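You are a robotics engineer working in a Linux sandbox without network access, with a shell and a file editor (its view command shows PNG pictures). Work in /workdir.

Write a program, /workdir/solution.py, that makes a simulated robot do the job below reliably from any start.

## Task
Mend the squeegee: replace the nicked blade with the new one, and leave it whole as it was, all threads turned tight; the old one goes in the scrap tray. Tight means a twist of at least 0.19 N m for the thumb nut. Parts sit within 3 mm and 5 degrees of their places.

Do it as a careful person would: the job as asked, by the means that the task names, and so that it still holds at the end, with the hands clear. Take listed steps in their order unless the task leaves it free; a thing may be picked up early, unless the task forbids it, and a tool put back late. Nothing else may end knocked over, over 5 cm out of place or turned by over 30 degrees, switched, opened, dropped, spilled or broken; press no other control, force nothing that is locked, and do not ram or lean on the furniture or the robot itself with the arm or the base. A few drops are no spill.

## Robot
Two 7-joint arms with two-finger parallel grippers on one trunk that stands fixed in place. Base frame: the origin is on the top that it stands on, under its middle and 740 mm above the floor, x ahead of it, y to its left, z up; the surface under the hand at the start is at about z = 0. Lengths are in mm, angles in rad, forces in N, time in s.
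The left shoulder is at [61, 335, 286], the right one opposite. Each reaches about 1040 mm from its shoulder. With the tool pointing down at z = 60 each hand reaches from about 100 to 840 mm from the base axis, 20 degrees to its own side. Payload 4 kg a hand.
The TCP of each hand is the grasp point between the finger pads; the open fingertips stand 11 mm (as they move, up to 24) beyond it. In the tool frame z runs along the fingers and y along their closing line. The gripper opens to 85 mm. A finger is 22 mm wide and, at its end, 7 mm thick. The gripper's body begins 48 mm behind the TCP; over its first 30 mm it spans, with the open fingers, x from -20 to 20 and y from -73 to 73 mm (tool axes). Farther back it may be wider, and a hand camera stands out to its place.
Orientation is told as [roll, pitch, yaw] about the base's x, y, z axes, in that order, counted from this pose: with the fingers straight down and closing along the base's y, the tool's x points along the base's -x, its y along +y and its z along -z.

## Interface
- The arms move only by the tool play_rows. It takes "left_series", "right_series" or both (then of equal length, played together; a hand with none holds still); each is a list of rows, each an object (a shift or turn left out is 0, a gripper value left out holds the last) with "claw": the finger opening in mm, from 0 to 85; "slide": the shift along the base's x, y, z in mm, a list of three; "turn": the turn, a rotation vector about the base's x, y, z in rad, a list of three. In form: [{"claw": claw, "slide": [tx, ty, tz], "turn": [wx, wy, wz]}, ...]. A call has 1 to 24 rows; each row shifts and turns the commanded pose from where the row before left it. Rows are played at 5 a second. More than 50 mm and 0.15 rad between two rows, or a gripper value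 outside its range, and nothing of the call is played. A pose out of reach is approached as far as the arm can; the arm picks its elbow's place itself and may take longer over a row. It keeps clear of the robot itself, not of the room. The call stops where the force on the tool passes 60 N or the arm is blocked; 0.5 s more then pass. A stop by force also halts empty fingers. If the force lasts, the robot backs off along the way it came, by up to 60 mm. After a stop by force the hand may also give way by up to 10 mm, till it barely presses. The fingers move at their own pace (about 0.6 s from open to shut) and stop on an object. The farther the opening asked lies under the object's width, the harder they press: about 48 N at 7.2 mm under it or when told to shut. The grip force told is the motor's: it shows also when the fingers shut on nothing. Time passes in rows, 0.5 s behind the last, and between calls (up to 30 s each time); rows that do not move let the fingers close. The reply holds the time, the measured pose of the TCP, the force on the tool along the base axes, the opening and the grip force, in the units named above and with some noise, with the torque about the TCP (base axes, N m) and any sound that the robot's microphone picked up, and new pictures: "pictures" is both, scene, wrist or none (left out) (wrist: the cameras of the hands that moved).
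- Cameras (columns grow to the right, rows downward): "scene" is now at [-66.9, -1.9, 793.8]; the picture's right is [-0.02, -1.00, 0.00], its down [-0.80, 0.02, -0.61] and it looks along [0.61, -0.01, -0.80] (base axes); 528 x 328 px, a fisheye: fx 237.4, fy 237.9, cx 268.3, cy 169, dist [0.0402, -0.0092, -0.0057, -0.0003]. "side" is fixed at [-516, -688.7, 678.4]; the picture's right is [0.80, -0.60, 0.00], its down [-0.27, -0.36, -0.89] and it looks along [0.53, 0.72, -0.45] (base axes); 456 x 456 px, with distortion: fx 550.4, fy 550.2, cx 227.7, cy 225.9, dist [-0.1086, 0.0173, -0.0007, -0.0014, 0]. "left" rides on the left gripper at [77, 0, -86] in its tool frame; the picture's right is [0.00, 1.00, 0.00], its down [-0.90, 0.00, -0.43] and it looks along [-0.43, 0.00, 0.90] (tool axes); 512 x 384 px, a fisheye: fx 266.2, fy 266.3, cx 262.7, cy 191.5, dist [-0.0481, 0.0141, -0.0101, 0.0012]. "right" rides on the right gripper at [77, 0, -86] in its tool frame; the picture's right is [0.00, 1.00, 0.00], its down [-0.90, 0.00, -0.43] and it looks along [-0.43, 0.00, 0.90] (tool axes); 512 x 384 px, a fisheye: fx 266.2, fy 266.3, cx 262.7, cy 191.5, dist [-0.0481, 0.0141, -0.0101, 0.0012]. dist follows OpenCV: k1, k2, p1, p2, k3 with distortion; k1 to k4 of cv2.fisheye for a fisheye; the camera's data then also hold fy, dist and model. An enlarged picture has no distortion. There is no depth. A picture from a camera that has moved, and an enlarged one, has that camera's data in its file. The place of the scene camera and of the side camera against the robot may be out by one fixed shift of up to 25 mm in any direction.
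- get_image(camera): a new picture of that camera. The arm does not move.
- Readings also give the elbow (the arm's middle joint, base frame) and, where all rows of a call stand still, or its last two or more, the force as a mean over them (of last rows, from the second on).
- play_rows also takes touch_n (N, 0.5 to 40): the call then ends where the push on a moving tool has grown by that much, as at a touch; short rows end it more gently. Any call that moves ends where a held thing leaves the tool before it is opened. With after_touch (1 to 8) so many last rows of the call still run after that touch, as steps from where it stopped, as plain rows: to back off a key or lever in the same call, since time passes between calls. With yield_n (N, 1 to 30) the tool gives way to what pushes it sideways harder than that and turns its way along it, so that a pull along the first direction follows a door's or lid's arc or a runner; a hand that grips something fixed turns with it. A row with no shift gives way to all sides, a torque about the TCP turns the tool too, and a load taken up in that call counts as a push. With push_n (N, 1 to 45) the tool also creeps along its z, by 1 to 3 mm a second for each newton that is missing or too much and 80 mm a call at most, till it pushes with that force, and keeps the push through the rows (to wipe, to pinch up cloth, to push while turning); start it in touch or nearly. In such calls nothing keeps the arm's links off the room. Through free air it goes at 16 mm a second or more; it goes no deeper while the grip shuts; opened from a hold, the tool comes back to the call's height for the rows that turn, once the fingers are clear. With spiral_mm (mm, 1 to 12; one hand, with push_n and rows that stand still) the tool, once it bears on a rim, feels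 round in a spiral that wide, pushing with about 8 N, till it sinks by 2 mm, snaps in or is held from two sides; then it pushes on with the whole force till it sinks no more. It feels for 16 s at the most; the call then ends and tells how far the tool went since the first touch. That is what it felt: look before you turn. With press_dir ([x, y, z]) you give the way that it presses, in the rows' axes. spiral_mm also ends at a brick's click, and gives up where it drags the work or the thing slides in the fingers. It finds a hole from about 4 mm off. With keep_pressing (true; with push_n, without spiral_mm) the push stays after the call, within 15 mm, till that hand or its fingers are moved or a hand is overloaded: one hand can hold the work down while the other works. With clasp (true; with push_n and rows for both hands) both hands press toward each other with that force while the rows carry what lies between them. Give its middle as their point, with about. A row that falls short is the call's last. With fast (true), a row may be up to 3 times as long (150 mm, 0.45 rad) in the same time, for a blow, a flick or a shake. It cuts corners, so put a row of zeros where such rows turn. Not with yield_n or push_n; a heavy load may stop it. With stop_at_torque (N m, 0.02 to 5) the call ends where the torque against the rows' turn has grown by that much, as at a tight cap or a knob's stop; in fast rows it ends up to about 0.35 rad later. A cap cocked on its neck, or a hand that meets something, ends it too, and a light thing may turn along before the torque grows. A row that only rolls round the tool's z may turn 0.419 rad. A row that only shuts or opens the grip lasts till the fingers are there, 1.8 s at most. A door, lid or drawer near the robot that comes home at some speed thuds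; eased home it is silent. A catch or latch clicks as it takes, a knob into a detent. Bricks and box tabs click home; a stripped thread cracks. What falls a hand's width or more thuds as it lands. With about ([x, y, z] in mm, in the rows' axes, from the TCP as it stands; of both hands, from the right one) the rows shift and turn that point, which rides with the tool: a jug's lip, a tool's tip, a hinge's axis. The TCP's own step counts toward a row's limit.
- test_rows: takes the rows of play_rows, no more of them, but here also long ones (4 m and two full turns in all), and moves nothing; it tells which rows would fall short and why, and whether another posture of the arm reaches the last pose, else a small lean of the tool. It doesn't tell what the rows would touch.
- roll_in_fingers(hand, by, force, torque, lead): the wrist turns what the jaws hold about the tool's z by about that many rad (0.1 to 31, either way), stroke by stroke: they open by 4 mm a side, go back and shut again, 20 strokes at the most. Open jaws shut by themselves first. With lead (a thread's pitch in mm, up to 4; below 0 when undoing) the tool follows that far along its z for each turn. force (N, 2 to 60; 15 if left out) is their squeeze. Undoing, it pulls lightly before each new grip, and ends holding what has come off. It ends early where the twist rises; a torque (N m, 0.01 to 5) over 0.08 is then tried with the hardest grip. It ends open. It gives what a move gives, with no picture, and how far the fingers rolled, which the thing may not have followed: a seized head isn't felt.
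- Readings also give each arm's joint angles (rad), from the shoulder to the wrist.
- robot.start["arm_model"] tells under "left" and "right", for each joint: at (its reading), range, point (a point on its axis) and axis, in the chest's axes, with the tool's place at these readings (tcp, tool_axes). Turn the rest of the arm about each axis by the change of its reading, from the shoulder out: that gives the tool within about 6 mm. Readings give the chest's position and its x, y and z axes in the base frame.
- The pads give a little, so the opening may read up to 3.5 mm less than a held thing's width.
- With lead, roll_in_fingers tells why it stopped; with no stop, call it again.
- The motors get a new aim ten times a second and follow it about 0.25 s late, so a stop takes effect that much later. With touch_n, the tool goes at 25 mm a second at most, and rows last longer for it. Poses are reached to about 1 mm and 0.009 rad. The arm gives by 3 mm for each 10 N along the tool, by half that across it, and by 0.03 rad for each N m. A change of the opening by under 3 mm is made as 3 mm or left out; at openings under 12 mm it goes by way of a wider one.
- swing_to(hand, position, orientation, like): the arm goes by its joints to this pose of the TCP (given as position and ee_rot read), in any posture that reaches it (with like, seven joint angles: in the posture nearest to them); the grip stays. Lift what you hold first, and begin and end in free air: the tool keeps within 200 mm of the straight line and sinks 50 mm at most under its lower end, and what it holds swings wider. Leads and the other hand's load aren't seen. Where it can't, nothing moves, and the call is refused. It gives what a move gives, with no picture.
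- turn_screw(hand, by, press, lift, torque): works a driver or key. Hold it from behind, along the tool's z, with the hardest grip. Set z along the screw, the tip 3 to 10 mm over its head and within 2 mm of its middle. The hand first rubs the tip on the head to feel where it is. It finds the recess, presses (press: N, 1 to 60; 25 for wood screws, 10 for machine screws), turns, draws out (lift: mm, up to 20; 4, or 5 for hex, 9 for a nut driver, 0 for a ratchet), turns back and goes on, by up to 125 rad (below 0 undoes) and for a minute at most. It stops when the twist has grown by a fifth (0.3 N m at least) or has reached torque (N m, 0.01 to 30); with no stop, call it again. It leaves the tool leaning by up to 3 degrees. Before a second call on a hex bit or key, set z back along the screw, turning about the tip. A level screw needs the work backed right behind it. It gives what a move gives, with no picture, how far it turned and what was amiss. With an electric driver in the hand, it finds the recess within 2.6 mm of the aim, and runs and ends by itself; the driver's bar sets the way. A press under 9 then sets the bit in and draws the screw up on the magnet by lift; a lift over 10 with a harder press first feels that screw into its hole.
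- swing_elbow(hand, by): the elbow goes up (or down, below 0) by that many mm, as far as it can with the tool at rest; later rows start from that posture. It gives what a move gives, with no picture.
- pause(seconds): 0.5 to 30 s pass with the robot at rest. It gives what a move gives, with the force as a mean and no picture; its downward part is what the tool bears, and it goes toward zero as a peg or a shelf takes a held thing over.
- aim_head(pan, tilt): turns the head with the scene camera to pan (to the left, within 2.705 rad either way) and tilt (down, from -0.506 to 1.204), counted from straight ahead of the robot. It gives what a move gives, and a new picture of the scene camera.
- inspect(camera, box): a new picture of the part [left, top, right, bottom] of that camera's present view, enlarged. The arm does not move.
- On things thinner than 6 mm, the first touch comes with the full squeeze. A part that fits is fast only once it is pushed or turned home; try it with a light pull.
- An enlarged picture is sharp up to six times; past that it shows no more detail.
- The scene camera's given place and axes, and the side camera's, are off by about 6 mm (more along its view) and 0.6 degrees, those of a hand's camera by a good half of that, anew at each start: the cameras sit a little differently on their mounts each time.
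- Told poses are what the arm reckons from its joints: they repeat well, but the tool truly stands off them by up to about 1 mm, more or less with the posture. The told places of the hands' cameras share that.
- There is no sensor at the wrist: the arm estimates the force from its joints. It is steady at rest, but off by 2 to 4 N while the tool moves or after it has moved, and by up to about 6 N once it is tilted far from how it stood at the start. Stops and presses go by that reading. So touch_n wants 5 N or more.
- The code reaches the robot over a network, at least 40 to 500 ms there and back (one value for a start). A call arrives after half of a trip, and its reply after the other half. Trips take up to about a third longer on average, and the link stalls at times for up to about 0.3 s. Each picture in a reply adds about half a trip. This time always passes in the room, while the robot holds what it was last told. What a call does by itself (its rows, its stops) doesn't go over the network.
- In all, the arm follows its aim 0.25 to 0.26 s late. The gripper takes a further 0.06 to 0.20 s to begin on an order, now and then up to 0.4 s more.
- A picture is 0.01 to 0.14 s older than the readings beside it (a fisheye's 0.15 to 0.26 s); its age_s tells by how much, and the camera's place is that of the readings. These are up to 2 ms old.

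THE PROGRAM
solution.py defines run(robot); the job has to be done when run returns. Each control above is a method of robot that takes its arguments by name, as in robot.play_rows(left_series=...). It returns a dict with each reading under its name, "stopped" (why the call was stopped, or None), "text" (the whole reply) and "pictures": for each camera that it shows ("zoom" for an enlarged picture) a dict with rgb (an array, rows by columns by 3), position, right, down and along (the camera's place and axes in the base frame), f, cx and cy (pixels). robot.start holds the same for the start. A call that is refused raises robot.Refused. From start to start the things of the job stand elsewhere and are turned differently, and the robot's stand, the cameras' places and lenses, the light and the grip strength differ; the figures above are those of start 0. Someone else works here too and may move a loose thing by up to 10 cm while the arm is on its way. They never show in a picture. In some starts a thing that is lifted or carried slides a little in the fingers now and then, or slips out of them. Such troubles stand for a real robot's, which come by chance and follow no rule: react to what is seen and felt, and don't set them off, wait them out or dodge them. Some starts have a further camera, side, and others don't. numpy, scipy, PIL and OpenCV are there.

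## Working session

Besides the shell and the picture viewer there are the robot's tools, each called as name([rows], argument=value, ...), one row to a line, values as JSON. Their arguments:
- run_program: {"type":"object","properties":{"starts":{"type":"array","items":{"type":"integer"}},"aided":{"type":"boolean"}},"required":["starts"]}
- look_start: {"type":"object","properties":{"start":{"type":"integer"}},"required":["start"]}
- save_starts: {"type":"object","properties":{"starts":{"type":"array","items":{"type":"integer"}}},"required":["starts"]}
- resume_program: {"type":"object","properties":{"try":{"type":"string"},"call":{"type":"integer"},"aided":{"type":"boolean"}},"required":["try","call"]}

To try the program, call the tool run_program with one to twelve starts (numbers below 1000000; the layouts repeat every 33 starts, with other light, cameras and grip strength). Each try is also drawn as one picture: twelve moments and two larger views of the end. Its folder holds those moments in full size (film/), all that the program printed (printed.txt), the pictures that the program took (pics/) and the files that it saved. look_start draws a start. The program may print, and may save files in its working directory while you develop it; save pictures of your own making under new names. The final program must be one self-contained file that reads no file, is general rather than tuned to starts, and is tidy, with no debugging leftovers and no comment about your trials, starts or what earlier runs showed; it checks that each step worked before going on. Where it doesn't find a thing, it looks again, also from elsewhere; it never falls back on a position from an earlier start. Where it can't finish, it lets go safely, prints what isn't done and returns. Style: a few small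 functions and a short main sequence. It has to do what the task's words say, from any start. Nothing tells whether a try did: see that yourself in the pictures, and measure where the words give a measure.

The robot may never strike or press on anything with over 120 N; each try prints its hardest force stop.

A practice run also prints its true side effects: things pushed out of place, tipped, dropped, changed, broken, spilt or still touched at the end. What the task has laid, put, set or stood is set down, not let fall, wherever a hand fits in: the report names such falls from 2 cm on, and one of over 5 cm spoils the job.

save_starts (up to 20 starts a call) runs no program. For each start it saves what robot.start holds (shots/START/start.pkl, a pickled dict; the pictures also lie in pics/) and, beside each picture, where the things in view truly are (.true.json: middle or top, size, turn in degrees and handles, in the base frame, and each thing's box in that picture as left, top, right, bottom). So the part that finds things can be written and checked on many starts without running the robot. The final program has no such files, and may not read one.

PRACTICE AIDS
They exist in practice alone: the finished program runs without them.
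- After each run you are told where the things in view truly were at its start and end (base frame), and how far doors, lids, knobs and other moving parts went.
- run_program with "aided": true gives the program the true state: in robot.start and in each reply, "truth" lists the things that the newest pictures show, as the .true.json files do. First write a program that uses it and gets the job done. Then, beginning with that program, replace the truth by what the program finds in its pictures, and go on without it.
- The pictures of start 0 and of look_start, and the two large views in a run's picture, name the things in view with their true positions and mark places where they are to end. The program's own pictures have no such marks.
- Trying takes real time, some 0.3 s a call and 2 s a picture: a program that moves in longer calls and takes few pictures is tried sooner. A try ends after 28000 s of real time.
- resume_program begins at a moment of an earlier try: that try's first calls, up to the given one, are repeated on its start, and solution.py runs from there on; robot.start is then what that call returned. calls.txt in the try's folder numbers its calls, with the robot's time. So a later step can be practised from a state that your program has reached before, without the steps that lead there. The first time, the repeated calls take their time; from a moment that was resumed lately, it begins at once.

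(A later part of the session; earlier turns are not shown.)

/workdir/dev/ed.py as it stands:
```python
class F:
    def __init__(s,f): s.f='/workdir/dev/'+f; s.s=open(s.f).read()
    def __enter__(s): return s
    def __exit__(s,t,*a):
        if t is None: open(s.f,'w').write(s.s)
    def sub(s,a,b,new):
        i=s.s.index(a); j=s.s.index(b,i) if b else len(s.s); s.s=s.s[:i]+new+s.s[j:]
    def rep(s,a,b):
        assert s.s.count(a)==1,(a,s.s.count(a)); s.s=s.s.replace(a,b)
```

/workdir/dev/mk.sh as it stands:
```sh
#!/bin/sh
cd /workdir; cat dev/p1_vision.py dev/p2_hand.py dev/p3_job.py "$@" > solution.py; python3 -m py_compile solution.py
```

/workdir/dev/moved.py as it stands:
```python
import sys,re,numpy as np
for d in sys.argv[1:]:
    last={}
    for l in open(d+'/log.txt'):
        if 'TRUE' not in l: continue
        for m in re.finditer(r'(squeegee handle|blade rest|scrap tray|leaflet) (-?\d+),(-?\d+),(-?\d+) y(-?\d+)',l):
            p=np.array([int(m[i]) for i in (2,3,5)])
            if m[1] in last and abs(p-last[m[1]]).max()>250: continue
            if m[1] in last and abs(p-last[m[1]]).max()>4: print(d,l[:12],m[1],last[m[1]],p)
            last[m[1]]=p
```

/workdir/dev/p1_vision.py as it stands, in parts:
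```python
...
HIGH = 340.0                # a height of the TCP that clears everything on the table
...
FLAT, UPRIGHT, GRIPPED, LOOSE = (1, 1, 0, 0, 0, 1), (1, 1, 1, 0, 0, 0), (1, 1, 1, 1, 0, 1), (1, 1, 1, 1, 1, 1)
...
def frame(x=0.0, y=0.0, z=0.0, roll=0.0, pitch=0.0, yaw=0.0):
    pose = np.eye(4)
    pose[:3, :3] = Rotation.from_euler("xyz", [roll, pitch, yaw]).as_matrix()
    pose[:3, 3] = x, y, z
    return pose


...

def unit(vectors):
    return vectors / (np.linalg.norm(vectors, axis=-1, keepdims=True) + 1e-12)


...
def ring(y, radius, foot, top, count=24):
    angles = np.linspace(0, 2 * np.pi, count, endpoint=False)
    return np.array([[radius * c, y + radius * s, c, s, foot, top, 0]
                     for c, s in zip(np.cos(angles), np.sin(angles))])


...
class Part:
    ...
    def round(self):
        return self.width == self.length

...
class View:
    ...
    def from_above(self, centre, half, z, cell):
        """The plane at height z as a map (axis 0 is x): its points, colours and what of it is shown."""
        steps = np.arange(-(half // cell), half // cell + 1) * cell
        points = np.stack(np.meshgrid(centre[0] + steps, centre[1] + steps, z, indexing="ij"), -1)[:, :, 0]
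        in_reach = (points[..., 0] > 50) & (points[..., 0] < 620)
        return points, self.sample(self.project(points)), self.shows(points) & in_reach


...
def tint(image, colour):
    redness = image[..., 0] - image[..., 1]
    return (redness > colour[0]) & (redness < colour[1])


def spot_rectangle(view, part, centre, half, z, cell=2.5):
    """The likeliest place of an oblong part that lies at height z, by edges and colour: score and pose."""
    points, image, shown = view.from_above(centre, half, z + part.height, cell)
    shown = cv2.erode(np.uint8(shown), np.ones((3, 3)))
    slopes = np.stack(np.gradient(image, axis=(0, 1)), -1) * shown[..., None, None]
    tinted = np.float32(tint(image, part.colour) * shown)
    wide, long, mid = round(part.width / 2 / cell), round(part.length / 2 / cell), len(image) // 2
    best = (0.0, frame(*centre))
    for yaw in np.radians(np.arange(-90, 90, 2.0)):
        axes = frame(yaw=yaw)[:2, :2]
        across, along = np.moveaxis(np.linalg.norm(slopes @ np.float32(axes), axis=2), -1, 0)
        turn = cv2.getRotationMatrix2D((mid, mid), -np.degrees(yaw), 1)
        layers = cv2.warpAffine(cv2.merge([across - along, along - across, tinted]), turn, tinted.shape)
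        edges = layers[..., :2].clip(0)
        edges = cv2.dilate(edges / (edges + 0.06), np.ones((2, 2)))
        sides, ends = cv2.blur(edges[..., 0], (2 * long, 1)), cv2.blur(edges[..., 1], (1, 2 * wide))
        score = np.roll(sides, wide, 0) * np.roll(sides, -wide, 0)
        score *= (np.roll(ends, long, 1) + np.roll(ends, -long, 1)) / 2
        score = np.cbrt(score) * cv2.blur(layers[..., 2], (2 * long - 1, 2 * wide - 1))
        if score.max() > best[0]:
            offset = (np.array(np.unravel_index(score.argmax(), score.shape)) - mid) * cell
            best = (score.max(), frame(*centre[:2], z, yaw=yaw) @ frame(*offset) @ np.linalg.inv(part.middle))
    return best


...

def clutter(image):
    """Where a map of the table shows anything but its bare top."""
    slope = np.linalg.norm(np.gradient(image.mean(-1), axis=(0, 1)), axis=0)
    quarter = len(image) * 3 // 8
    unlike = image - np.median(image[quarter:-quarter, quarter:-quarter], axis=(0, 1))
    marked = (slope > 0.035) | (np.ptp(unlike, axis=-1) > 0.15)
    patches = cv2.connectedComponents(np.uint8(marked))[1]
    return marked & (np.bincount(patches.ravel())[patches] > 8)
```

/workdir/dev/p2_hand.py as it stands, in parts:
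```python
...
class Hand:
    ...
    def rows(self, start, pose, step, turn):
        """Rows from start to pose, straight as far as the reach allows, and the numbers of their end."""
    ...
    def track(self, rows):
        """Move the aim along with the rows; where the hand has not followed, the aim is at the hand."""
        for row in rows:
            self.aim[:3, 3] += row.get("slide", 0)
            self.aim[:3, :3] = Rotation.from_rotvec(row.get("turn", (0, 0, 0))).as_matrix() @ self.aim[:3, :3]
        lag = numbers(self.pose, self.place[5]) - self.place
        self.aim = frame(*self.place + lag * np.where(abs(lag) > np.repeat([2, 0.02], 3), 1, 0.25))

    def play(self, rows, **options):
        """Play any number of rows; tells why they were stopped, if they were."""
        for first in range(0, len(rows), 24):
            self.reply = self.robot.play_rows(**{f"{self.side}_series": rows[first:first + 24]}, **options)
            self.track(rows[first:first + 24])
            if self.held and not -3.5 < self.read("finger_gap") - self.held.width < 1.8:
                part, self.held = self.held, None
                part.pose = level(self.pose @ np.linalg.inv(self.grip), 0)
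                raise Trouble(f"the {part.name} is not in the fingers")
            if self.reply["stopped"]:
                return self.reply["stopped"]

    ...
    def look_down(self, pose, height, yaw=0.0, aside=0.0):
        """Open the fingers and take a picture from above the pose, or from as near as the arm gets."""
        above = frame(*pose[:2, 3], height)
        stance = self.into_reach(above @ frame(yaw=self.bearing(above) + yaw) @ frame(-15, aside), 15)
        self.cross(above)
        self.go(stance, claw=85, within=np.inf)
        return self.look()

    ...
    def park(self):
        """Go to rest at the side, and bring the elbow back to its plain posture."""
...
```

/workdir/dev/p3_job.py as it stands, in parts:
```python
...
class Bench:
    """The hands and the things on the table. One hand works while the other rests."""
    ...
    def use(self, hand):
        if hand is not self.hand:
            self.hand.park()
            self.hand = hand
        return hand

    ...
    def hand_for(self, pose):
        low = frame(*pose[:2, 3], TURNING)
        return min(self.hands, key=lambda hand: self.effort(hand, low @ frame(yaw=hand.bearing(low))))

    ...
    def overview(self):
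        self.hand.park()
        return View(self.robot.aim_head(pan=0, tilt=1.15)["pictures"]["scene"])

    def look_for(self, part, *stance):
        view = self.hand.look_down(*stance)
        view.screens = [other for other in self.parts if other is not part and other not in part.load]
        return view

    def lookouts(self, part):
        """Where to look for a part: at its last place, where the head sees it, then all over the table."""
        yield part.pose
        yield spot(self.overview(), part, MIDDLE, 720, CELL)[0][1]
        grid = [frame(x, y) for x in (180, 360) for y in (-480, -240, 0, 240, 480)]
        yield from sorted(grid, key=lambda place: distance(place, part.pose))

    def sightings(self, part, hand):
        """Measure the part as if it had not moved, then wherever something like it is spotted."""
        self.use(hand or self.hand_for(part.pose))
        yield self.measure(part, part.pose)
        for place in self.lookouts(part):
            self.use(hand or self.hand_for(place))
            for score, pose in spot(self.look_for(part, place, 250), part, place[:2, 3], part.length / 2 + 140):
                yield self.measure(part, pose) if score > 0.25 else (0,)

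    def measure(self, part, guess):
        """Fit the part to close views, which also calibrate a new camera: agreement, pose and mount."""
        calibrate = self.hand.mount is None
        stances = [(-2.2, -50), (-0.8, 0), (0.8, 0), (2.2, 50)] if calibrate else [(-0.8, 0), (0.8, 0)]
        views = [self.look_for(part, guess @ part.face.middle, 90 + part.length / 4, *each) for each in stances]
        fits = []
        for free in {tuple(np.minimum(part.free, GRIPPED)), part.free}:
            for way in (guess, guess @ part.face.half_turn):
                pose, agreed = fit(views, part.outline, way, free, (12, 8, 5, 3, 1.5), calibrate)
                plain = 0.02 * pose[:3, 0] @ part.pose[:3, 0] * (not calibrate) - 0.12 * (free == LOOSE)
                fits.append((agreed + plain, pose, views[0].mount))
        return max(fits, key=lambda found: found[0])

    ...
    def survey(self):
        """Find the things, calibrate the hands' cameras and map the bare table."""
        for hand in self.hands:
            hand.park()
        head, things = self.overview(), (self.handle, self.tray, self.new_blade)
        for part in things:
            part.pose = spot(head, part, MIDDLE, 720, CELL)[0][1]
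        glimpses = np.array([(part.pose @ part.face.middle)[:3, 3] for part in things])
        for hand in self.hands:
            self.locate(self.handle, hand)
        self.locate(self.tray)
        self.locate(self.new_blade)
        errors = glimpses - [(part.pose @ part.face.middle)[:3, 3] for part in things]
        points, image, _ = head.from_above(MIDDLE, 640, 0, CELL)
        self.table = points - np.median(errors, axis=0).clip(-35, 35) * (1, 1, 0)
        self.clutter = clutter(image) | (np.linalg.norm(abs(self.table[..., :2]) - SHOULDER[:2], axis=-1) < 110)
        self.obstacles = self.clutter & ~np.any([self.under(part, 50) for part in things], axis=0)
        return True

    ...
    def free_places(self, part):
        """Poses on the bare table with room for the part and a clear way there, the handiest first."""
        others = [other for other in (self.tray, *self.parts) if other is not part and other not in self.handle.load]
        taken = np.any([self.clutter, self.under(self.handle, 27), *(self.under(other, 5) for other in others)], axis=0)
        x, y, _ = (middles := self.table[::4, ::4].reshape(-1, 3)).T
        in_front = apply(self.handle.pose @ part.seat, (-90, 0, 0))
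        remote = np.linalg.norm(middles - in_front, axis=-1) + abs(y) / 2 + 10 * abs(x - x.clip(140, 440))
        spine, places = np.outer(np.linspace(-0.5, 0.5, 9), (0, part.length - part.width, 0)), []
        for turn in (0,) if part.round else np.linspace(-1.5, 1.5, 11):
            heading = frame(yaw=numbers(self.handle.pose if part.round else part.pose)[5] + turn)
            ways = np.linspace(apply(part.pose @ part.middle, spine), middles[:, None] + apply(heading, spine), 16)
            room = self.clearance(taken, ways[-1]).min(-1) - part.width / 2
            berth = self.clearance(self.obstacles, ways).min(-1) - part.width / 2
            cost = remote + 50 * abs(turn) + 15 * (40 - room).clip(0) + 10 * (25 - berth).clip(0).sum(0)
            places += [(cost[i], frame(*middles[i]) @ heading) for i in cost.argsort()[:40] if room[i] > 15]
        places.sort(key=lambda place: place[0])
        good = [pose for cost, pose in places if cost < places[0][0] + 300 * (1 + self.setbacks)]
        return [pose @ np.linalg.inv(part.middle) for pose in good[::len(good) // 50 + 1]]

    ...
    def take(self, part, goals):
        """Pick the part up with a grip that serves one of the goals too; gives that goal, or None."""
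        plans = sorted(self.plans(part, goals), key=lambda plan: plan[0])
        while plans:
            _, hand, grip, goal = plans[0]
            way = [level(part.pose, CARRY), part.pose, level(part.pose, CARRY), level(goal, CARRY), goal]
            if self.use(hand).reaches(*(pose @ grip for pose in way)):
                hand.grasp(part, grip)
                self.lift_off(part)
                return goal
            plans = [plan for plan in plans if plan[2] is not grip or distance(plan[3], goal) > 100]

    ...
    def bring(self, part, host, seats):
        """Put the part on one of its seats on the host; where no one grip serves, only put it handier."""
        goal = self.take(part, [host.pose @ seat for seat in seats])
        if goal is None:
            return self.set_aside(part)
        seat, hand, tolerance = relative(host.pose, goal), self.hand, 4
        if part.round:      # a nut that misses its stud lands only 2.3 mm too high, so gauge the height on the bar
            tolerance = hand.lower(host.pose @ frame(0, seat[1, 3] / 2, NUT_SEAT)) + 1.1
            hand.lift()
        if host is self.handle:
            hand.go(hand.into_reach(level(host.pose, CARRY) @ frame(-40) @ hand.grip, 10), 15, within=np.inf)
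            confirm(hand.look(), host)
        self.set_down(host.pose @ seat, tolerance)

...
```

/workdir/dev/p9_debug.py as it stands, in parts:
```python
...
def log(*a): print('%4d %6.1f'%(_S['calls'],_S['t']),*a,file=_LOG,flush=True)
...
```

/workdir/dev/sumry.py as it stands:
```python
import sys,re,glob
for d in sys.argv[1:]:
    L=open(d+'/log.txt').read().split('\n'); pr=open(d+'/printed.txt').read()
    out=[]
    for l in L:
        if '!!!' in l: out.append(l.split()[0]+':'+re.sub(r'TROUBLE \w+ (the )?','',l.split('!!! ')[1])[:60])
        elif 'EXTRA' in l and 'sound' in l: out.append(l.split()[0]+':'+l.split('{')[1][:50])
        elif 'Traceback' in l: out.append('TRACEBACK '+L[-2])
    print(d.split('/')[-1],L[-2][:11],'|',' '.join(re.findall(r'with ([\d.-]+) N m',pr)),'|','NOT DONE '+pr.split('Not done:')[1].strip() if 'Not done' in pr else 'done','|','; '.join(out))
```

run_program(starts=[30,63,46,86,66,80], aided=true)

```text
start 30: the program ran to its end; ended at 1705 s after 569 calls; force stops 0; side effects: none; picture: runs/026_start30/film.png
truly, at the start (base frame, mm): squeegee handle middle [323.0, 52.0, 18.0], turned -147.0 degrees; new blade middle [164.0, 321.0, 17.0], turned -92.0 degrees; clamp bar middle [305.0, 80.0, 25.0], turned -147.0 degrees; thumb nut middle [357.0, 114.0, 36.0], turned -147.0 degrees; thumb nut middle [253.0, 46.0, 36.0], turned -147.0 degrees; nicked blade middle [298.0, 91.0, 16.0], turned -147.0 degrees; scrap top [345.0, -233.0, 4.0], turned -114.0 degrees; leaflet middle [593.0, 76.0, 133.0], turned -92.0 degrees; scrap tray middle [345.0, -233.0, 15.0], turned -114.0 degrees; blade rest middle [164.0, 321.0, 6.0], turned -92.0 degrees; screen ink pot middle [620.0, -388.0, 65.0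], turned -102.0 degrees
truly, at the end (base frame, mm): squeegee handle middle [326.0, 58.0, 18.0], turned -148.0 degrees; new blade middle [302.0, 97.0, 16.0], turned -148.0 degrees; clamp bar middle [309.0, 86.0, 25.0], turned -148.0 degrees; thumb nut middle [361.0, 118.0, 36.0], turned 79.0 degrees; thumb nut middle [256.0, 53.0, 36.0], turned 85.0 degrees; nicked blade middle [346.0, -234.0, 9.0], turned -114.0 degrees; scrap top [345.0, -233.0, 4.0], turned -114.0 degrees; cloud piece middle [344.0, -783.0, 12.0], turned -78.0 degrees; headland piece middle [232.0, -775.0, 12.0], turned -73.0 degrees; sky piece middle [330.0, -904.0, 12.0], turned -99.0 degrees; hull piece middle [220.0, -912.0, 12.0], turned -104.0 degrees; relief ink tin middle [620.0, -612.0, 35.0], turned -84.0 degrees; relief ink tin middle [640.0, -732.0, 28.0], turned -67.0 degrees
The first nut resists with 0.28 N m.
The second nut resists with 0.33 N m.

start 63: the program ran to its end; ended at 1587 s after 601 calls; force stops 0; side effects: none; picture: runs/026_start63/film.png
truly, at the start (base frame, mm): squeegee handle middle [323.0, 52.0, 18.0], turned -147.0 degrees; new blade middle [164.0, 321.0, 17.0], turned -92.0 degrees; clamp bar middle [305.0, 80.0, 25.0], turned -147.0 degrees; thumb nut middle [357.0, 114.0, 36.0], turned -147.0 degrees; thumb nut middle [253.0, 46.0, 36.0], turned -147.0 degrees; nicked blade middle [298.0, 91.0, 16.0], turned -147.0 degrees; scrap top [345.0, -233.0, 4.0], turned -114.0 degrees; leaflet middle [593.0, 76.0, 133.0], turned -92.0 degrees; scrap tray middle [345.0, -233.0, 15.0], turned -114.0 degrees; screen ink pot middle [620.0, -388.0, 65.0], turned -102.0 degrees
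truly, at the end (base frame, mm): squeegee handle middle [326.0, 59.0, 18.0], turned -149.0 degrees; new blade middle [302.0, 98.0, 16.0], turned -149.0 degrees; clamp bar middle [308.0, 87.0, 25.0], turned -149.0 degrees; thumb nut middle [361.0, 119.0, 36.0], turned 64.0 degrees; thumb nut middle [256.0, 55.0, 36.0], turned 74.0 degrees; nicked blade middle [345.0, -233.0, 9.0], turned -114.0 degrees; scrap top [345.0, -233.0, 4.0], turned -114.0 degrees; cloud piece middle [344.0, -783.0, 12.0], turned -78.0 degrees; headland piece middle [232.0, -775.0, 12.0], turned -73.0 degrees; sky piece middle [330.0, -904.0, 12.0], turned -99.0 degrees; hull piece middle [220.0, -912.0, 12.0], turned -104.0 degrees; relief ink tin middle [640.0, -732.0, 28.0], turned -67.0 degrees; relief ink tin middle [620.0, -612.0, 35.0], turned -84.0 degrees
The first nut resists with 0.27 N m.
The second nut resists with 0.33 N m.

start 46: the program ran to its end; ended at 1567 s after 602 calls; force stops 0; side effects: none; picture: runs/026_start46/film.png
truly, at the start (base frame, mm): squeegee handle middle [265.0, 9.0, 18.0], turned -101.0 degrees; new blade middle [188.0, 299.0, 17.0], turned -91.0 degrees; clamp bar middle [233.0, 16.0, 25.0], turned -101.0 degrees; thumb nut middle [245.0, 77.0, 36.0], turned -101.0 degrees; thumb nut middle [220.0, -45.0, 36.0], turned -101.0 degrees; nicked blade middle [220.0, 18.0, 16.0], turned -101.0 degrees; scrap top [369.0, -345.0, 4.0], turned -93.0 degrees; leaflet middle [577.0, 10.0, 133.0], turned -85.0 degrees; scrap tray middle [369.0, -345.0, 15.0], turned -93.0 degrees; blade rest middle [188.0, 299.0, 6.0], turned -91.0 degrees; screen ink pot middle [620.0, -488.0, 65.0], turned -102.0 degrees
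truly, at the end (base frame, mm): squeegee handle middle [269.0, 9.0, 18.0], turned -103.0 degrees; new blade middle [224.0, 19.0, 16.0], turned -103.0 degrees; clamp bar middle [236.0, 16.0, 25.0], turned -103.0 degrees; thumb nut middle [251.0, 77.0, 36.0], turned 104.0 degrees; thumb nut middle [222.0, -44.0, 36.0], turned 89.0 degrees; nicked blade middle [369.0, -345.0, 9.0], turned -93.0 degrees; scrap top [369.0, -345.0, 4.0], turned -93.0 degrees; cloud piece middle [344.0, -883.0, 12.0], turned -78.0 degrees; headland piece middle [232.0, -875.0, 12.0], turned -73.0 degrees; relief ink tin middle [620.0, -712.0, 35.0], turned -84.0 degrees; sky piece middle [330.0, -1004.0, 12.0], turned -99.0 degrees; relief ink tin middle [640.0, -832.0, 28.0], turned -67.0 degrees; hull piece middle [220.0, -1012.0, 12.0], turned -104.0 degrees
Setback: the first nut is not in the fingers.
The first nut resists with 0.35 N m.
The second nut resists with 0.32 N m.

start 86: the program ran to its end; ended at 1493 s after 583 calls; force stops 0; side effects: none; picture: runs/026_start86/film.png
truly, at the start (base frame, mm): squeegee handle middle [219.0, -26.0, 18.0], turned -92.0 degrees; new blade middle [164.0, 259.0, 17.0], turned -82.0 degrees; clamp bar middle [186.0, -25.0, 25.0], turned -92.0 degrees; thumb nut middle [189.0, 37.0, 36.0], turned -92.0 degrees; thumb nut middle [184.0, -87.0, 36.0], turned -92.0 degrees; nicked blade middle [173.0, -25.0, 16.0], turned -92.0 degrees; scrap top [324.0, -377.0, 4.0], turned -101.0 degrees; leaflet middle [480.0, 21.0, 133.0], turned -85.0 degrees; scrap tray middle [324.0, -377.0, 15.0], turned -101.0 degrees; screen ink pot middle [620.0, -538.0, 65.0], turned -102.0 degrees; blade rest middle [164.0,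 259.0, 6.0], turned -82.0 degrees
truly, at the end (base frame, mm): squeegee handle middle [222.0, -25.0, 18.0], turned -91.0 degrees; new blade middle [175.0, -24.0, 16.0], turned -91.0 degrees; clamp bar middle [188.0, -24.0, 25.0], turned -92.0 degrees; thumb nut middle [190.0, 38.0, 36.0], turned 130.0 degrees; thumb nut middle [187.0, -86.0, 36.0], turned 121.0 degrees; nicked blade middle [324.0, -376.0, 9.0], turned -101.0 degrees; scrap top [324.0, -377.0, 4.0], turned -101.0 degrees; cloud piece middle [344.0, -933.0, 12.0], turned -78.0 degrees; headland piece middle [233.0, -925.0, 12.0], turned -73.0 degrees; relief ink tin middle [620.0, -762.0, 35.0], turned -84.0 degrees; screen ink pot middle [620.0, -538.0, 65.0], turned -102.0 degrees
Setback: the nicked blade is not in the fingers.
The first nut resists with 0.27 N m.
The second nut resists with 0.27 N m.

start 66: the program ran to its end; ended at 1727 s after 808 calls; force stops 0; side effects: none; picture: runs/026_start66/film.png
truly, at the start (base frame, mm): squeegee handle middle [223.0, 203.0, 18.0], turned -64.0 degrees; new blade middle [242.0, 537.0, 17.0], turned -124.0 degrees; clamp bar middle [194.0, 189.0, 25.0], turned -64.0 degrees; thumb nut middle [167.0, 245.0, 36.0], turned -64.0 degrees; thumb nut middle [221.0, 133.0, 36.0], turned -64.0 degrees; nicked blade middle [182.0, 183.0, 16.0], turned -64.0 degrees; scrap top [171.0, -88.0, 4.0], turned -77.0 degrees; leaflet middle [495.0, 228.0, 133.0], turned -83.0 degrees; scrap tray middle [171.0, -88.0, 15.0], turned -77.0 degrees; blade rest middle [242.0, 537.0, 6.0], turned -124.0 degrees; screen ink pot middle [620.0, -288.0, 65.0], turned -102.0 degrees
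truly, at the end (base frame, mm): squeegee handle middle [223.0, 206.0, 18.0], turned -66.0 degrees; new blade middle [180.0, 187.0, 16.0], turned -66.0 degrees; clamp bar middle [193.0, 193.0, 25.0], turned -66.0 degrees; thumb nut middle [168.0, 249.0, 36.0], turned 127.0 degrees; thumb nut middle [219.0, 136.0, 36.0], turned 146.0 degrees; nicked blade middle [170.0, -88.0, 9.0], turned -77.0 degrees; scrap top [171.0, -88.0, 4.0], turned -77.0 degrees; sky piece middle [329.0, -804.0, 12.0], turned -99.0 degrees; cloud piece middle [344.0, -683.0, 12.0], turned -78.0 degrees; headland piece middle [232.0, -675.0, 12.0], turned -73.0 degrees; hull piece middle [219.0, -812.0, 12.0], turned -104.0 degrees; blade rest middle [242.0, 537.0, 6.0], turned -124.0 degrees; relief ink tin middle [640.0, -632.0, 28.0], turned -67.0 degrees
Setback: the new blade is not in the fingers.
The first nut resists with 0.33 N m.
The second nut resists with 0.28 N m.

start 80: the program ran to its end; ended at 1794 s after 725 calls; force stops 1, the hardest at 62 N; side effects: none; picture: runs/026_start80/film.png
truly, at the start (base frame, mm): squeegee handle middle [239.0, 215.0, 18.0], turned -99.0 degrees; new blade middle [198.0, 501.0, 17.0], turned -117.0 degrees; clamp bar middle [206.0, 220.0, 25.0], turned -99.0 degrees; thumb nut middle [216.0, 281.0, 36.0], turned -99.0 degrees; thumb nut middle [197.0, 158.0, 36.0], turned -99.0 degrees; nicked blade middle [194.0, 222.0, 16.0], turned -99.0 degrees; scrap top [185.0, -90.0, 4.0], turned -81.0 degrees; leaflet middle [477.0, 146.0, 133.0], turned -76.0 degrees; scrap tray middle [185.0, -90.0, 15.0], turned -81.0 degrees; blade rest middle [198.0, 501.0, 6.0], turned -117.0 degrees
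truly, at the end (base frame, mm): squeegee handle middle [239.0, 218.0, 18.0], turned -100.0 degrees; new blade middle [194.0, 226.0, 16.0], turned -100.0 degrees; clamp bar middle [207.0, 224.0, 25.0], turned -100.0 degrees; thumb nut middle [217.0, 284.0, 36.0], turned 119.0 degrees; thumb nut middle [196.0, 162.0, 36.0], turned 100.0 degrees; nicked blade middle [184.0, -92.0, 9.0], turned -81.0 degrees; scrap top [185.0, -90.0, 4.0], turned -81.0 degrees; sky piece middle [329.0, -804.0, 12.0], turned -99.0 degrees; cloud piece middle [344.0, -683.0, 12.0], turned -78.0 degrees; headland piece middle [232.0, -675.0, 12.0], turned -73.0 degrees; hull piece middle [219.0, -812.0, 12.0], turned -104.0 degrees; blade rest middle [198.0, 501.0, 6.0], turned -117.0 degrees; relief ink tin middle [640.0, -632.0, 28.0], turned -67.0 degrees
Setback: the right hand did not get there: stopped in row 12 (right hand): the force on the tool passed its limit at 62 N (the readings are from after the stop); the commanded pose is now the measured one.
The first nut resists with 0.30 N m.
The second nut resists with 0.30 N m.
```

```bash
cd /workdir/runs; python3 ../dev/sumry.py 026_* | cut -c1-200; python3 ../dev/moved.py 026_*; cat > ../dev/seat <<'E'
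#!/bin/sh
for d in "$@"; do echo -n "${d#0*start}: "; grep -E 'lower \w+ \[\S+ \S+ (35|29).0' $d/log.txt | awk '{if($7=="29.0"){g=$NF; printf "(%s)",g} else printf "%.1f ",$NF-g}'; echo -n " "; done; echo
E
chmod +x ../dev/seat; ../dev/seat 026_*; n=$(grep -m1 '62 N' 026_start80/log.txt | awk '{print $1}'); ../dev/lg 026_start80 $((n-9)) $((n+1)) ' \. |!!!|TRUE|>> |take' 170 | sed -E 's/ Tz \S+//'; grep -h '>> grasp' 026_start{30,66,80}/log.txt | grep -v nut | cut -c22-90
```

```text
026_start30  569 1704.8 | 0.28 0.33 | done | 
026_start46  602 1567.2 | 0.35 0.32 | done | 360:first nut is not in the fingers
026_start63  601 1586.6 | 0.27 0.33 | done | 
026_start66  808 1727.1 | 0.33 0.28 | done | 394:new blade is not in the fingers
026_start80  725 1793.5 | 0.30 0.30 | done | 108:right hand did not get there: stopped in row 12 (right hand)
026_start86  583 1492.8 | 0.27 0.27 | done | 239:nicked blade is not in the fingers
026_start80   77  153.7  leaflet [477 146  14] [485 146  15]
026_start80   80  158.5  leaflet [485 146  15] [507 161  18]
026_start80  105  209.8  leaflet [507 161  18] [615 112  -3]
026_start80  108  214.4  leaflet [615 112  -3] [556  91  51]
30: (-0.53)-0.4 (0.42)1.6 -0.6  46: (0.98)-0.1 (0.41)-0.2  63: (0.02)-0.1 (-0.10)0.1  66: (0.04)2.0 1.9 -0.5 (-0.07)-0.2  80: (0.39)-0.1 (0.66)-0.1  86: (0.56)-0.7 (0.31)-0.2  
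99 . r 5 [350.4,-11.6,249.4] [0.003,-0.001,-2.299] F [0.1,1.2,0.1] gap 85.2 0.1 
102 . r 6 [353.8,226.6,249.1] [0,-0.002,-2.047] F [-0.4,-0.4,-0.1] gap 85.2 0 
105 . r 10 [593,56.7,171.9] [-0.038,0.037,2.979] F [-2.8,6,35.3] gap 86.1 2.6 
105 TRUE leaflet 615,112,133 y-3 t0
108 . r 12 [607.3,26.7,174.2] [-0.005,0.035,-2.08] F [-1.7,1.3,7.8] gap 84.3 0.1 stopped in row 12 (right hand): the force on the tool passed its limit at 62 N (t
108 TRUE leaflet 556,91,133 y51 t0
108 !!! TROUBLE measure the right hand did not get there: stopped in row 12 (right hand): the force on the tool passed its limit at 62 N (the readings are from after the 
108 >> recover 
109 . r 3 [607.9,24.9,175.3] [0.002,0.026,-2.063] F [0.9,0.9,5.4] gap 85.2 0 
109 >> park right
right clamp bar [-0.0 -3.5 26.2 0.0 -8.6 90.0]
right nicked blade [-13.0 0.0 21.2 0.0 0.0 90.0]
right new blade [-13.0 -77.9 22.6 0.0 -8.6 90.0]
left clamp bar [0.0 0.0 24.8 0.0 0.0 90.0]
right clamp bar [0.0 0.0 24.8 0.0 0.0 90.0]
right nicked blade [-13.0 2.9 22.6 0.0 8.6 90.0]
left new blade [-13.0 2.9 22.6 0.0 8.6 90.0]
left new blade [-13.0 -5.8 23.6 0.0 17.2 -90.0]
left new blade [-13.0 29.2 23.6 0.0 17.2 -90.0]
right clamp bar [0.0 0.0 24.8 0.0 0.0 90.0]
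right clamp bar [0.0 0.0 24.8 0.0 0.0 90.0]
right nicked blade [-13.0 2.9 22.6 0.0 8.6 90.0]
left new blade [-13.0 5.8 23.6 0.0 17.2 90.0]
right new blade [-13.0 -8.6 24.0 0.0 -25.8 90.0]
right clamp bar [0.0 0.0 24.8 0.0 0.0 90.0]
```

```bash
cd /workdir/runs; grep -E 'spot|measure' 026_start80/log.txt | awk '$1<175' | sed -E 's/^ *([0-9]+) +[0-9.]+/\1/; s/ 0.0 0.0 / /g; s/ +/ /g; s/\.[0-9]([] ])/\1/g' | cut -c1-175; echo; python3 - <<'E'
import glob,re,numpy as np
# hand and head spots against the truth
R={}
for f in glob.glob('/workdir/runs/0[12][92346]_*/log.txt'):
    if not re.search('/0(19|22|23|24|26)_',f): continue
    T={}
    for l in open(f):
        if 'TRUE' in l:
            for m in re.finditer(r'(new blade|nicked blade|clamp bar|thumb nut|scrap tray|squeegee handle) (-?\d+),(-?\d+),(-?\d+)',l): T.setdefault(m[1].split()[-1] if 'blade' not in m[1] else m[1],[]).append((int(m[2]),int(m[3])))
        m=re.search(r'spot v\d+ (.*?) (\(280|\[).*?-> \(\((\S+?),\[(\S+) (\S+)',l)
        if m:
            k=m[1].split()[-1] if 'blade' not in m[1] else m[1]
            t=np.array(T.get(k,[(9e3,9e3)])[-(4 if k=='nut' else 1):]); d=np.hypot(*(t-(float(m[4]),float(m[5]))).T).min()
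            R.setdefault((k,'head' if m[2]=='(280' else 'hand',d<(35 if k=='nut' else 75)),[]).append((float(m[3]),float(m[4])))
for k in sorted(R):
    v=np.array(R[k]); print(k,len(v),np.percentile(v[:,0],[0,10,50,90,100]).round(2),'' if k[2] else 'x>400: %s'%sorted(v[v[:,1]>400,0])[-6:])
E
```

```text
10 spot v001 handle (280.00,0.00) 720 4.00 -> ((0.71,[226 221 0 -8])) (1.5s)
10 spot v001 scrap tray (280.00,0.00) 720 4.00 -> ((0.64,[200 -86 0 12])) (1.6s)
10 spot v001 new blade (280.00,0.00) 720 4.00 -> ((0.11,[473 84 28 0]),(0.11,[485 88 13 0]),(0.11,[493 92 0 0])) (4.6s)
25 measure handle [226 221 0 -8] -> (0.40,[230 216 0 171],[-0 7 -16 -0 0 -0]) 
28 spot v006 handle [226 221] 250.00 -> ((0.71,[210 219 0 -10])) 
40 measure handle [210 219 0 -10] -> (0.97,[207 218 0 -8],[-0 1 -9 -0 0 -0]) 
61 measure handle [207 218 0 -8] -> (0.98,[207 219 0 -8],[3 -1 -3 -0 -0 -0]) 
67 measure scrap tray [200 -86 0 12] -> (0.51,[192 -90 0 12],[3 -1 -3 -0 -0 -0]) 
70 spot v017 scrap tray [200 -86] 272.00 -> ((0.74,[185 -88 0 8])) 
76 measure scrap tray [185 -88 0 8] -> (0.86,[185 -90 0 8],[3 -1 -3 -0 -0 -0]) 
82 measure new blade [473 84 28 0] -> (0.20,[472 78 25 12 0 -2],[3 -1 -3 -0 -0 -0]) 
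85 spot v022 new blade [473. 84.] 250.00 -> ((0.13,[488 185 28 10]),(0.13,[490 216 13 16]),(0.13,[489 210 0 16])) 
92 spot v023 new blade (280.00,0.00) 720 4.00 -> ((0.12,[529 104 0 0]),(0.12,[517 104 13 0]),(0.12,[507 100 28 6])) (4.6s)
98 spot v024 new blade [529. 104.] 250.00 -> ((0.03,[459 213 0 18]),(0.03,[472 180 28 10]),(0.03,[461 190 13 14])) 
101 spot v025 new blade [360. 0.] 250.00 -> ((0.05,[485 43 0 18]),(0.05,[521 -26 28 18]),(0.05,[526 -24 13 18])) 
104 spot v026 new blade [360. 240.] 250.00 -> ((0.33,[618 45 28 0]),(0.26,[623 37 13 0]),(0.23,[185 502 0 -4])) 
108 . r 12 [607.3, 26.7, 174] [-0.005, 0.035, -2.08] F [-1.7, 1.3, 7] Tz -0 gap 84 0 j [0 1. 0 0] stopped in row 12 (right hand): the force on the tool passed its limit at 62 
108 !!! TROUBLE measure the right hand did not get there: stopped in row 12 (right hand): the force on the tool passed its limit at 62 N (the readings are from after the stop)
121 spot v028 handle (280.00,0.00) 720 4.00 -> ((0.69,[226 221 0 -8])) (1.6s)
121 spot v028 scrap tray (280.00,0.00) 720 4.00 -> ((0.64,[206 -83 0 8])) (1.5s)
121 spot v028 new blade (280.00,0.00) 720 4.00 -> ((0.10,[240 481 28 -16]),(0.10,[247 492 13 -16]),(0.09,[253 501 0 -14])) (4.6s)
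132 measure handle [226 221 0 -8] -> (0.38,[231 216 0 -9],[-0 1 -9 -0 0 -0]) 
135 spot v031 handle [226 221] 250.00 -> ((0.79,[208 219 0 -8])) 
141 measure handle [208 219 0 -8] -> (1.00,[207 218 0 -8],[-0 1 -9 -0 0 -0]) 
155 measure handle [207 218 0 -8] -> (1.00,[207 219 0 -8],[3 -1 -3 -0 -0 -0]) 
161 measure scrap tray [206 -83 0 8] -> (0.47,[199 -88 0 7],[3 -1 -3 -0 -0 -0]) 
164 spot v038 scrap tray [206 -83. ] 272.00 -> ((0.73,[187 -88 0 8])) 
170 measure scrap tray [187 -88 0 8] -> (0.85,[185 -90 0 8],[3 -1 -3 -0 -0 -0]) 

('bar', 'hand', np.False_) 3 [0.5  0.5  0.52 0.58 0.59] x>400: [np.float64(0.5), np.float64(0.52)]
('bar', 'hand', np.True_) 13 [0.5  0.58 0.67 0.74 0.76] 
('bar', 'head', np.False_) 2 [0.47 0.47 0.48 0.48 0.48] x>400: [np.float64(0.47), np.float64(0.48)]
('bar', 'head', np.True_) 1 [0.47 0.47 0.47 0.47 0.47] 
('handle', 'hand', np.True_) 48 [0.7  0.72 0.76 0.82 0.84] 
('handle', 'head', np.True_) 92 [0.62 0.71 0.77 0.8  0.84] 
('new blade', 'hand', np.False_) 10 [0.   0.   0.04 0.16 0.33] x>400: [np.float64(0.04), np.float64(0.05), np.float64(0.05), np.float64(0.13), np.float64(0.14), np.float64(0.33)]
('new blade', 'hand', np.True_) 33 [0.25 0.76 0.77 0.8  0.81] 
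('new blade', 'head', np.False_) 4 [0.11 0.11 0.12 0.13 0.13] x>400: [np.float64(0.11), np.float64(0.12), np.float64(0.12), np.float64(0.13)]
('new blade', 'head', np.True_) 90 [0.1  0.54 0.62 0.79 0.8 ] 
('nicked blade', 'hand', np.True_) 7 [0.68 0.71 0.75 0.78 0.79] 
('nut', 'hand', np.False_) 10 [0.05 0.25 0.66 0.87 0.87] x>400: []
('nut', 'hand', np.True_) 37 [0.64 0.66 0.75 0.85 0.89] 
('nut', 'head', np.False_) 2 [0.45 0.47 0.55 0.63 0.65] x>400: []
('nut', 'head', np.True_) 6 [0.33 0.4  0.52 0.68 0.74] 
('tray', 'hand', np.False_) 9 [0.26 0.28 0.36 0.47 0.48] x>400: [np.float64(0.26), np.float64(0.38), np.float64(0.47)]
('tray', 'hand', np.True_) 43 [0.36 0.56 0.75 0.8  0.82] 
('tray', 'head', np.False_) 1 [0.4 0.4 0.4 0.4 0.4] x>400: [np.float64(0.4)]
('tray', 'head', np.True_) 94 [0.45 0.6  0.67 0.69 0.73] 
```

```bash
cd /workdir/dev; cat > e3.py <<'E'
from ed import F
with F('p1_vision.py') as f:
    f.sub("def spot_rectangle(","def clutter(",'''def oblong_scores(view, part, centre, half, z, cell):
    """For each yaw, a map turned by it of how well an oblong part fits there, by its edges and its colour."""
    _, image, shown = view.from_above(centre, half, z + part.height, cell)
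    shown = cv2.erode(np.uint8(shown), np.ones((3, 3)))
    slopes = np.stack(np.gradient(image, axis=(0, 1)), -1) * shown[..., None, None]
    tinted = np.float32(tint(image, part.colour) * shown)
    wide, long, mid = round(part.width / 2 / cell), round(part.length / 2 / cell), len(image) // 2
    for yaw in np.radians(np.arange(-90, 90, 2.0)):
        axes = frame(yaw=yaw)[:2, :2]
        across, along = np.moveaxis(np.linalg.norm(slopes @ np.float32(axes), axis=2), -1, 0)
        turn = cv2.getRotationMatrix2D((mid, mid), -np.degrees(yaw), 1)
        layers = cv2.warpAffine(cv2.merge([across - along, along - across, tinted]), turn, tinted.shape)
        edges = layers[..., :2].clip(0)
        edges = cv2.dilate(edges / (edges + 0.06), np.ones((2, 2)))
        sides, ends = cv2.blur(edges[..., 0], (2 * long, 1)), cv2.blur(edges[..., 1], (1, 2 * wide))
        score = np.roll(sides, wide, 0) * np.roll(sides, -wide, 0)
        score *= (np.roll(ends, long, 1) + np.roll(ends, -long, 1)) / 2
        yield yaw, np.cbrt(score) * cv2.blur(layers[..., 2], (2 * long - 1, 2 * wide - 1))


def disc_scores(view, part, centre, half, z, cell):
    """The same for a black round part, for which one yaw is enough."""
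    points, image, shown = view.from_above(centre, half, z + 0.7 * part.height, cell)
    light = cv2.GaussianBlur(image.max(-1), (0, 0), 0.8) * shown

    def around(radius):
        steps = np.round(ring(0, radius / cell, 0, 0, 12)[:, :2]).astype(int)
        return np.sort([np.roll(light, step, (0, 1)) for step in steps], axis=0)

    darker = around(part.width / 2 + 7)[2] - around(part.width / 2 - 4)[-2]
    score = np.tanh(2 * darker) * cv2.erode(np.uint8(shown & tint(image, part.colour)), np.ones((5, 5)))
    yield 0.0, score * (1 - np.linalg.norm(points[..., :2] - centre, axis=-1) / 700)


def spot(views, part, centre, half, cell=2.5):
    """The likeliest places of a part around centre, the best first: scores and poses, either way round.

    All views have to agree, which rules out what is well above the table, such as a printed picture.
    """
    face, scores, found = part.face, disc_scores if part.round else oblong_scores, []
    rise = face.seat[2, 3] if part.load else 0
    for z in (0,) if part.free == FLAT else (0, 13, 28):
        peaks = []
        for (yaw, score), *others in zip(*(scores(view, face, centre, half, z + rise, cell) for view in views)):
            score = np.min([score, *(cv2.dilate(other, np.ones((5, 5))) for _, other in others)], axis=0)
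            offset = (np.array(np.unravel_index(score.argmax(), score.shape)) - len(score) // 2) * cell
            peaks.append((score.max(), frame(*centre, z, yaw=yaw) @ frame(*offset) @ np.linalg.inv(face.middle)))
        found.append(max(peaks, key=first))
    return sorted(found, key=first, reverse=True)


''')
    f.rep("""def unit(vectors):""","""def first(items):
    return items[0]


def unit(vectors):""")
with F('p2_hand.py') as f:
    f.rep("for first in range(0, len(rows), 24):\n            self.reply = self.robot.play_rows(**{f\"{self.side}_series\": rows[first:first + 24]}, **options)\n            self.track(rows[first:first + 24])",
          "for some in (rows[i:i + 24] for i in range(0, len(rows), 24)):\n            self.reply = self.robot.play_rows(**{f\"{self.side}_series\": some}, **options)\n            self.track(some)")
with F('p3_job.py') as f:
    for w in('found: found','plan: plan','place: place'): f.s=f.s.replace('key=lambda %s[0])'%w,'key=first)')
    f.rep("yield spot(self.overview(), part,","yield spot([self.overview()], part,")
    f.rep("spot(head, part,","spot([head], part,")
    f.sub("        self.use(hand or self.hand_for(part.pose))\n        yield self.measure","    def measure(",'''        if self.table is not None:
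            self.use(self.hand_for(part.pose))
            yield self.measure(part, part.pose)
        for place in self.lookouts(part):
            x, y = place[:2, 3]
            self.use(hand or self.hand_for(place))
            views = [self.look_for(part, frame(np.clip(x, 200, 400) + step, y + step), HIGH) for step in (60, -60)]
            for score, pose in spot(views, part, (x, y), part.length / 2 + 140):
                yield self.measure(part, pose) if score > 0.25 else (0,)

''')
    f.rep("NUT_SEAT)) + 1.1","NUT_SEAT)) + 0.8")
E
python3 e3.py; cat > x1.py <<'E'

def experiment(robot):
    b=Bench(robot)
    for h in b.hands: h.park()
    b.overview(); out=[]; T=dict()
    for y in (480,240,0,-240):
        for x in (180,360,480):
            if x==480 and y not in(0,240): continue
            b.use(b.hand_for(frame(x,y))); n=_S['n']
            for step in (60,-60):
                b.hand.look_down(frame(np.clip(x,200,400)+step,y+step),HIGH)
                for t in _S['now'] or []: T[t['name'],tuple(t.get('centre',()))]=t
            out.append((x,y,n+1,n+2))
    pickle.dump((out,T),open('pairs.pkl','wb'))
E
cd /workdir; dev/mk.sh dev/p9_debug.py dev/x1.py
```

```text
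(no output)
```

run_program(starts=[80,66,35,63,86], aided=true)

```text
start 80: the program ran to its end; ended at 121 s after 85 calls; force stops 0; side effects: none; picture: runs/027_start80/film.png
truly, at the start (base frame, mm): squeegee handle middle [239.0, 215.0, 18.0], turned -99.0 degrees; new blade middle [198.0, 501.0, 17.0], turned -117.0 degrees; clamp bar middle [206.0, 220.0, 25.0], turned -99.0 degrees; thumb nut middle [216.0, 281.0, 36.0], turned -99.0 degrees; thumb nut middle [197.0, 158.0, 36.0], turned -99.0 degrees; nicked blade middle [194.0, 222.0, 16.0], turned -99.0 degrees; scrap top [185.0, -90.0, 4.0], turned -81.0 degrees; leaflet middle [477.0, 146.0, 133.0], turned -76.0 degrees; scrap tray middle [185.0, -90.0, 15.0], turned -81.0 degrees; blade rest middle [198.0, 501.0, 6.0], turned -117.0 degrees
truly, at the end (base frame, mm): squeegee handle middle [239.0, 215.0, 18.0], turned -99.0 degrees; new blade middle [198.0, 501.0, 17.0], turned -117.0 degrees; clamp bar middle [206.0, 220.0, 25.0], turned -99.0 degrees; thumb nut middle [216.0, 281.0, 36.0], turned -99.0 degrees; thumb nut middle [197.0, 158.0, 36.0], turned -99.0 degrees; nicked blade middle [194.0, 222.0, 16.0], turned -99.0 degrees; scrap top [185.0, -90.0, 4.0], turned -81.0 degrees; sky piece middle [329.0, -804.0, 12.0], turned -99.0 degrees; cloud piece middle [344.0, -683.0, 12.0], turned -78.0 degrees; headland piece middle [232.0, -675.0, 12.0], turned -73.0 degrees; hull piece middle [219.0, -812.0, 12.0], turned -104.0 degrees; scrap tray middle [185.0, -90.0, 15.0], turned -81.0 degrees; relief ink tin middle [640.0, -632.0, 28.0], turned -67.0 degrees; screen ink pot middle [620.0, -288.0, 65.0], turned -102.0 degrees

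start 66: the program ran to its end; ended at 102 s after 85 calls; force stops 0; side effects: none; picture: runs/027_start66/film.png
truly, at the start (base frame, mm): squeegee handle middle [223.0, 203.0, 18.0], turned -64.0 degrees; new blade middle [242.0, 537.0, 17.0], turned -124.0 degrees; clamp bar middle [194.0, 189.0, 25.0], turned -64.0 degrees; thumb nut middle [167.0, 245.0, 36.0], turned -64.0 degrees; thumb nut middle [221.0, 133.0, 36.0], turned -64.0 degrees; nicked blade middle [182.0, 183.0, 16.0], turned -64.0 degrees; scrap top [171.0, -88.0, 4.0], turned -77.0 degrees; leaflet middle [495.0, 228.0, 133.0], turned -83.0 degrees; scrap tray middle [171.0, -88.0, 15.0], turned -77.0 degrees; blade rest middle [242.0, 537.0, 6.0], turned -124.0 degrees; screen ink pot middle [620.0, -288.0, 65.0], turned -102.0 degrees
truly, at the end (base frame, mm): squeegee handle middle [223.0, 203.0, 18.0], turned -64.0 degrees; new blade middle [242.0, 537.0, 17.0], turned -124.0 degrees; clamp bar middle [194.0, 189.0, 25.0], turned -64.0 degrees; thumb nut middle [167.0, 245.0, 36.0], turned -64.0 degrees; thumb nut middle [221.0, 133.0, 36.0], turned -64.0 degrees; nicked blade middle [182.0, 183.0, 16.0], turned -64.0 degrees; scrap top [171.0, -88.0, 4.0], turned -77.0 degrees; sky piece middle [329.0, -804.0, 12.0], turned -99.0 degrees; cloud piece middle [344.0, -683.0, 12.0], turned -78.0 degrees; headland piece middle [232.0, -675.0, 12.0], turned -73.0 degrees; hull piece middle [219.0, -812.0, 12.0], turned -104.0 degrees; scrap tray middle [171.0, -88.0, 15.0], turned -77.0 degrees; screen ink pot middle [620.0, -288.0, 65.0], turned -102.0 degrees; relief ink tin middle [640.0, -632.0, 28.0], turned -67.0 degrees

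start 35: the program ran to its end; ended at 108 s after 84 calls; force stops 0; side effects: none; picture: runs/027_start35/film.png
truly, at the start (base frame, mm): squeegee handle middle [215.0, -119.0, 18.0], turned -123.0 degrees; new blade middle [220.0, 179.0, 17.0], turned -115.0 degrees; clamp bar middle [187.0, -101.0, 25.0], turned -123.0 degrees; thumb nut middle [221.0, -49.0, 36.0], turned -123.0 degrees; thumb nut middle [153.0, -153.0, 36.0], turned -123.0 degrees; nicked blade middle [176.0, -94.0, 16.0], turned -123.0 degrees; scrap top [311.0, -444.0, 4.0], turned -85.0 degrees; screen ink pot middle [570.0, -588.0, 65.0], turned -102.0 degrees; leaflet middle [486.0, -45.0, 133.0], turned -98.0 degrees; scrap tray middle [311.0, -444.0, 15.0], turned -85.0 degrees; relief ink tin middle [570.0, -812.0, 35.0], turned -84.0 degrees; relief ink tin middle [590.0, -932.0, 28.0], turned -67.0 degrees
truly, at the end (base frame, mm): squeegee handle middle [215.0, -119.0, 18.0], turned -123.0 degrees; new blade middle [220.0, 179.0, 17.0], turned -115.0 degrees; clamp bar middle [187.0, -101.0, 25.0], turned -123.0 degrees; thumb nut middle [221.0, -49.0, 36.0], turned -123.0 degrees; thumb nut middle [153.0, -153.0, 36.0], turned -123.0 degrees; nicked blade middle [176.0, -94.0, 16.0], turned -123.0 degrees; scrap top [311.0, -444.0, 4.0], turned -85.0 degrees; leaflet middle [486.0, -45.0, 133.0], turned -98.0 degrees; screen ink pot middle [570.0, -588.0, 65.0], turned -102.0 degrees; relief ink tin middle [570.0, -812.0, 35.0], turned -84.0 degrees; scrap tray middle [311.0, -444.0, 15.0], turned -85.0 degrees; cloud piece middle [294.0, -983.0, 12.0], turned -78.0 degrees; headland piece middle [182.0, -975.0, 12.0], turned -73.0 degrees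; relief ink tin middle [590.0, -932.0, 28.0], turned -67.0 degrees

start 63: the program ran to its end; ended at 132 s after 85 calls; force stops 0; side effects: none; picture: runs/027_start63/film.png
truly, at the start (base frame, mm): squeegee handle middle [323.0, 52.0, 18.0], turned -147.0 degrees; new blade middle [164.0, 321.0, 17.0], turned -92.0 degrees; clamp bar middle [305.0, 80.0, 25.0], turned -147.0 degrees; thumb nut middle [357.0, 114.0, 36.0], turned -147.0 degrees; thumb nut middle [253.0, 46.0, 36.0], turned -147.0 degrees; nicked blade middle [298.0, 91.0, 16.0], turned -147.0 degrees; scrap top [345.0, -233.0, 4.0], turned -114.0 degrees; leaflet middle [593.0, 76.0, 133.0], turned -92.0 degrees; scrap tray middle [345.0, -233.0, 15.0], turned -114.0 degrees; screen ink pot middle [620.0, -388.0, 65.0], turned -102.0 degrees
truly, at the end (base frame, mm): squeegee handle middle [323.0, 52.0, 18.0], turned -147.0 degrees; new blade middle [164.0, 321.0, 17.0], turned -92.0 degrees; clamp bar middle [305.0, 80.0, 25.0], turned -147.0 degrees; thumb nut middle [357.0, 114.0, 36.0], turned -147.0 degrees; thumb nut middle [253.0, 46.0, 36.0], turned -147.0 degrees; nicked blade middle [298.0, 91.0, 16.0], turned -147.0 degrees; scrap top [345.0, -233.0, 4.0], turned -114.0 degrees; cloud piece middle [344.0, -783.0, 12.0], turned -78.0 degrees; scrap tray middle [345.0, -233.0, 15.0], turned -114.0 degrees; headland piece middle [232.0, -775.0, 12.0], turned -73.0 degrees; sky piece middle [330.0, -904.0, 12.0], turned -99.0 degrees; hull piece middle [220.0, -912.0, 12.0], turned -104.0 degrees; relief ink tin middle [620.0, -612.0, 35.0], turned -84.0 degrees; relief ink tin middle [640.0, -732.0, 28.0], turned -67.0 degrees

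start 86: the program ran to its end; ended at 115 s after 86 calls; force stops 0; side effects: none; picture: runs/027_start86/film.png
truly, at the start (base frame, mm): squeegee handle middle [219.0, -26.0, 18.0], turned -92.0 degrees; new blade middle [164.0, 259.0, 17.0], turned -82.0 degrees; clamp bar middle [186.0, -25.0, 25.0], turned -92.0 degrees; thumb nut middle [189.0, 37.0, 36.0], turned -92.0 degrees; thumb nut middle [184.0, -87.0, 36.0], turned -92.0 degrees; nicked blade middle [173.0, -25.0, 16.0], turned -92.0 degrees; scrap top [324.0, -377.0, 4.0], turned -101.0 degrees; leaflet middle [480.0, 21.0, 133.0], turned -85.0 degrees; scrap tray middle [324.0, -377.0, 15.0], turned -101.0 degrees; screen ink pot middle [620.0, -538.0, 65.0], turned -102.0 degrees; blade rest middle [164.0, 259.0, 6.0], turned -82.0 degrees
truly, at the end (base frame, mm): squeegee handle middle [219.0, -26.0, 18.0], turned -92.0 degrees; new blade middle [164.0, 259.0, 17.0], turned -82.0 degrees; clamp bar middle [186.0, -25.0, 25.0], turned -92.0 degrees; thumb nut middle [189.0, 37.0, 36.0], turned -92.0 degrees; thumb nut middle [184.0, -87.0, 36.0], turned -92.0 degrees; nicked blade middle [173.0, -25.0, 16.0], turned -92.0 degrees; scrap top [324.0, -377.0, 4.0], turned -101.0 degrees; scrap tray middle [324.0, -377.0, 15.0], turned -101.0 degrees; cloud piece middle [344.0, -933.0, 12.0], turned -78.0 degrees; headland piece middle [233.0, -925.0, 12.0], turned -73.0 degrees; leaflet middle [480.0, 21.0, 133.0], turned -85.0 degrees; relief ink tin middle [620.0, -762.0, 35.0], turned -84.0 degrees; screen ink pot middle [620.0, -538.0, 65.0], turned -102.0 degrees
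```

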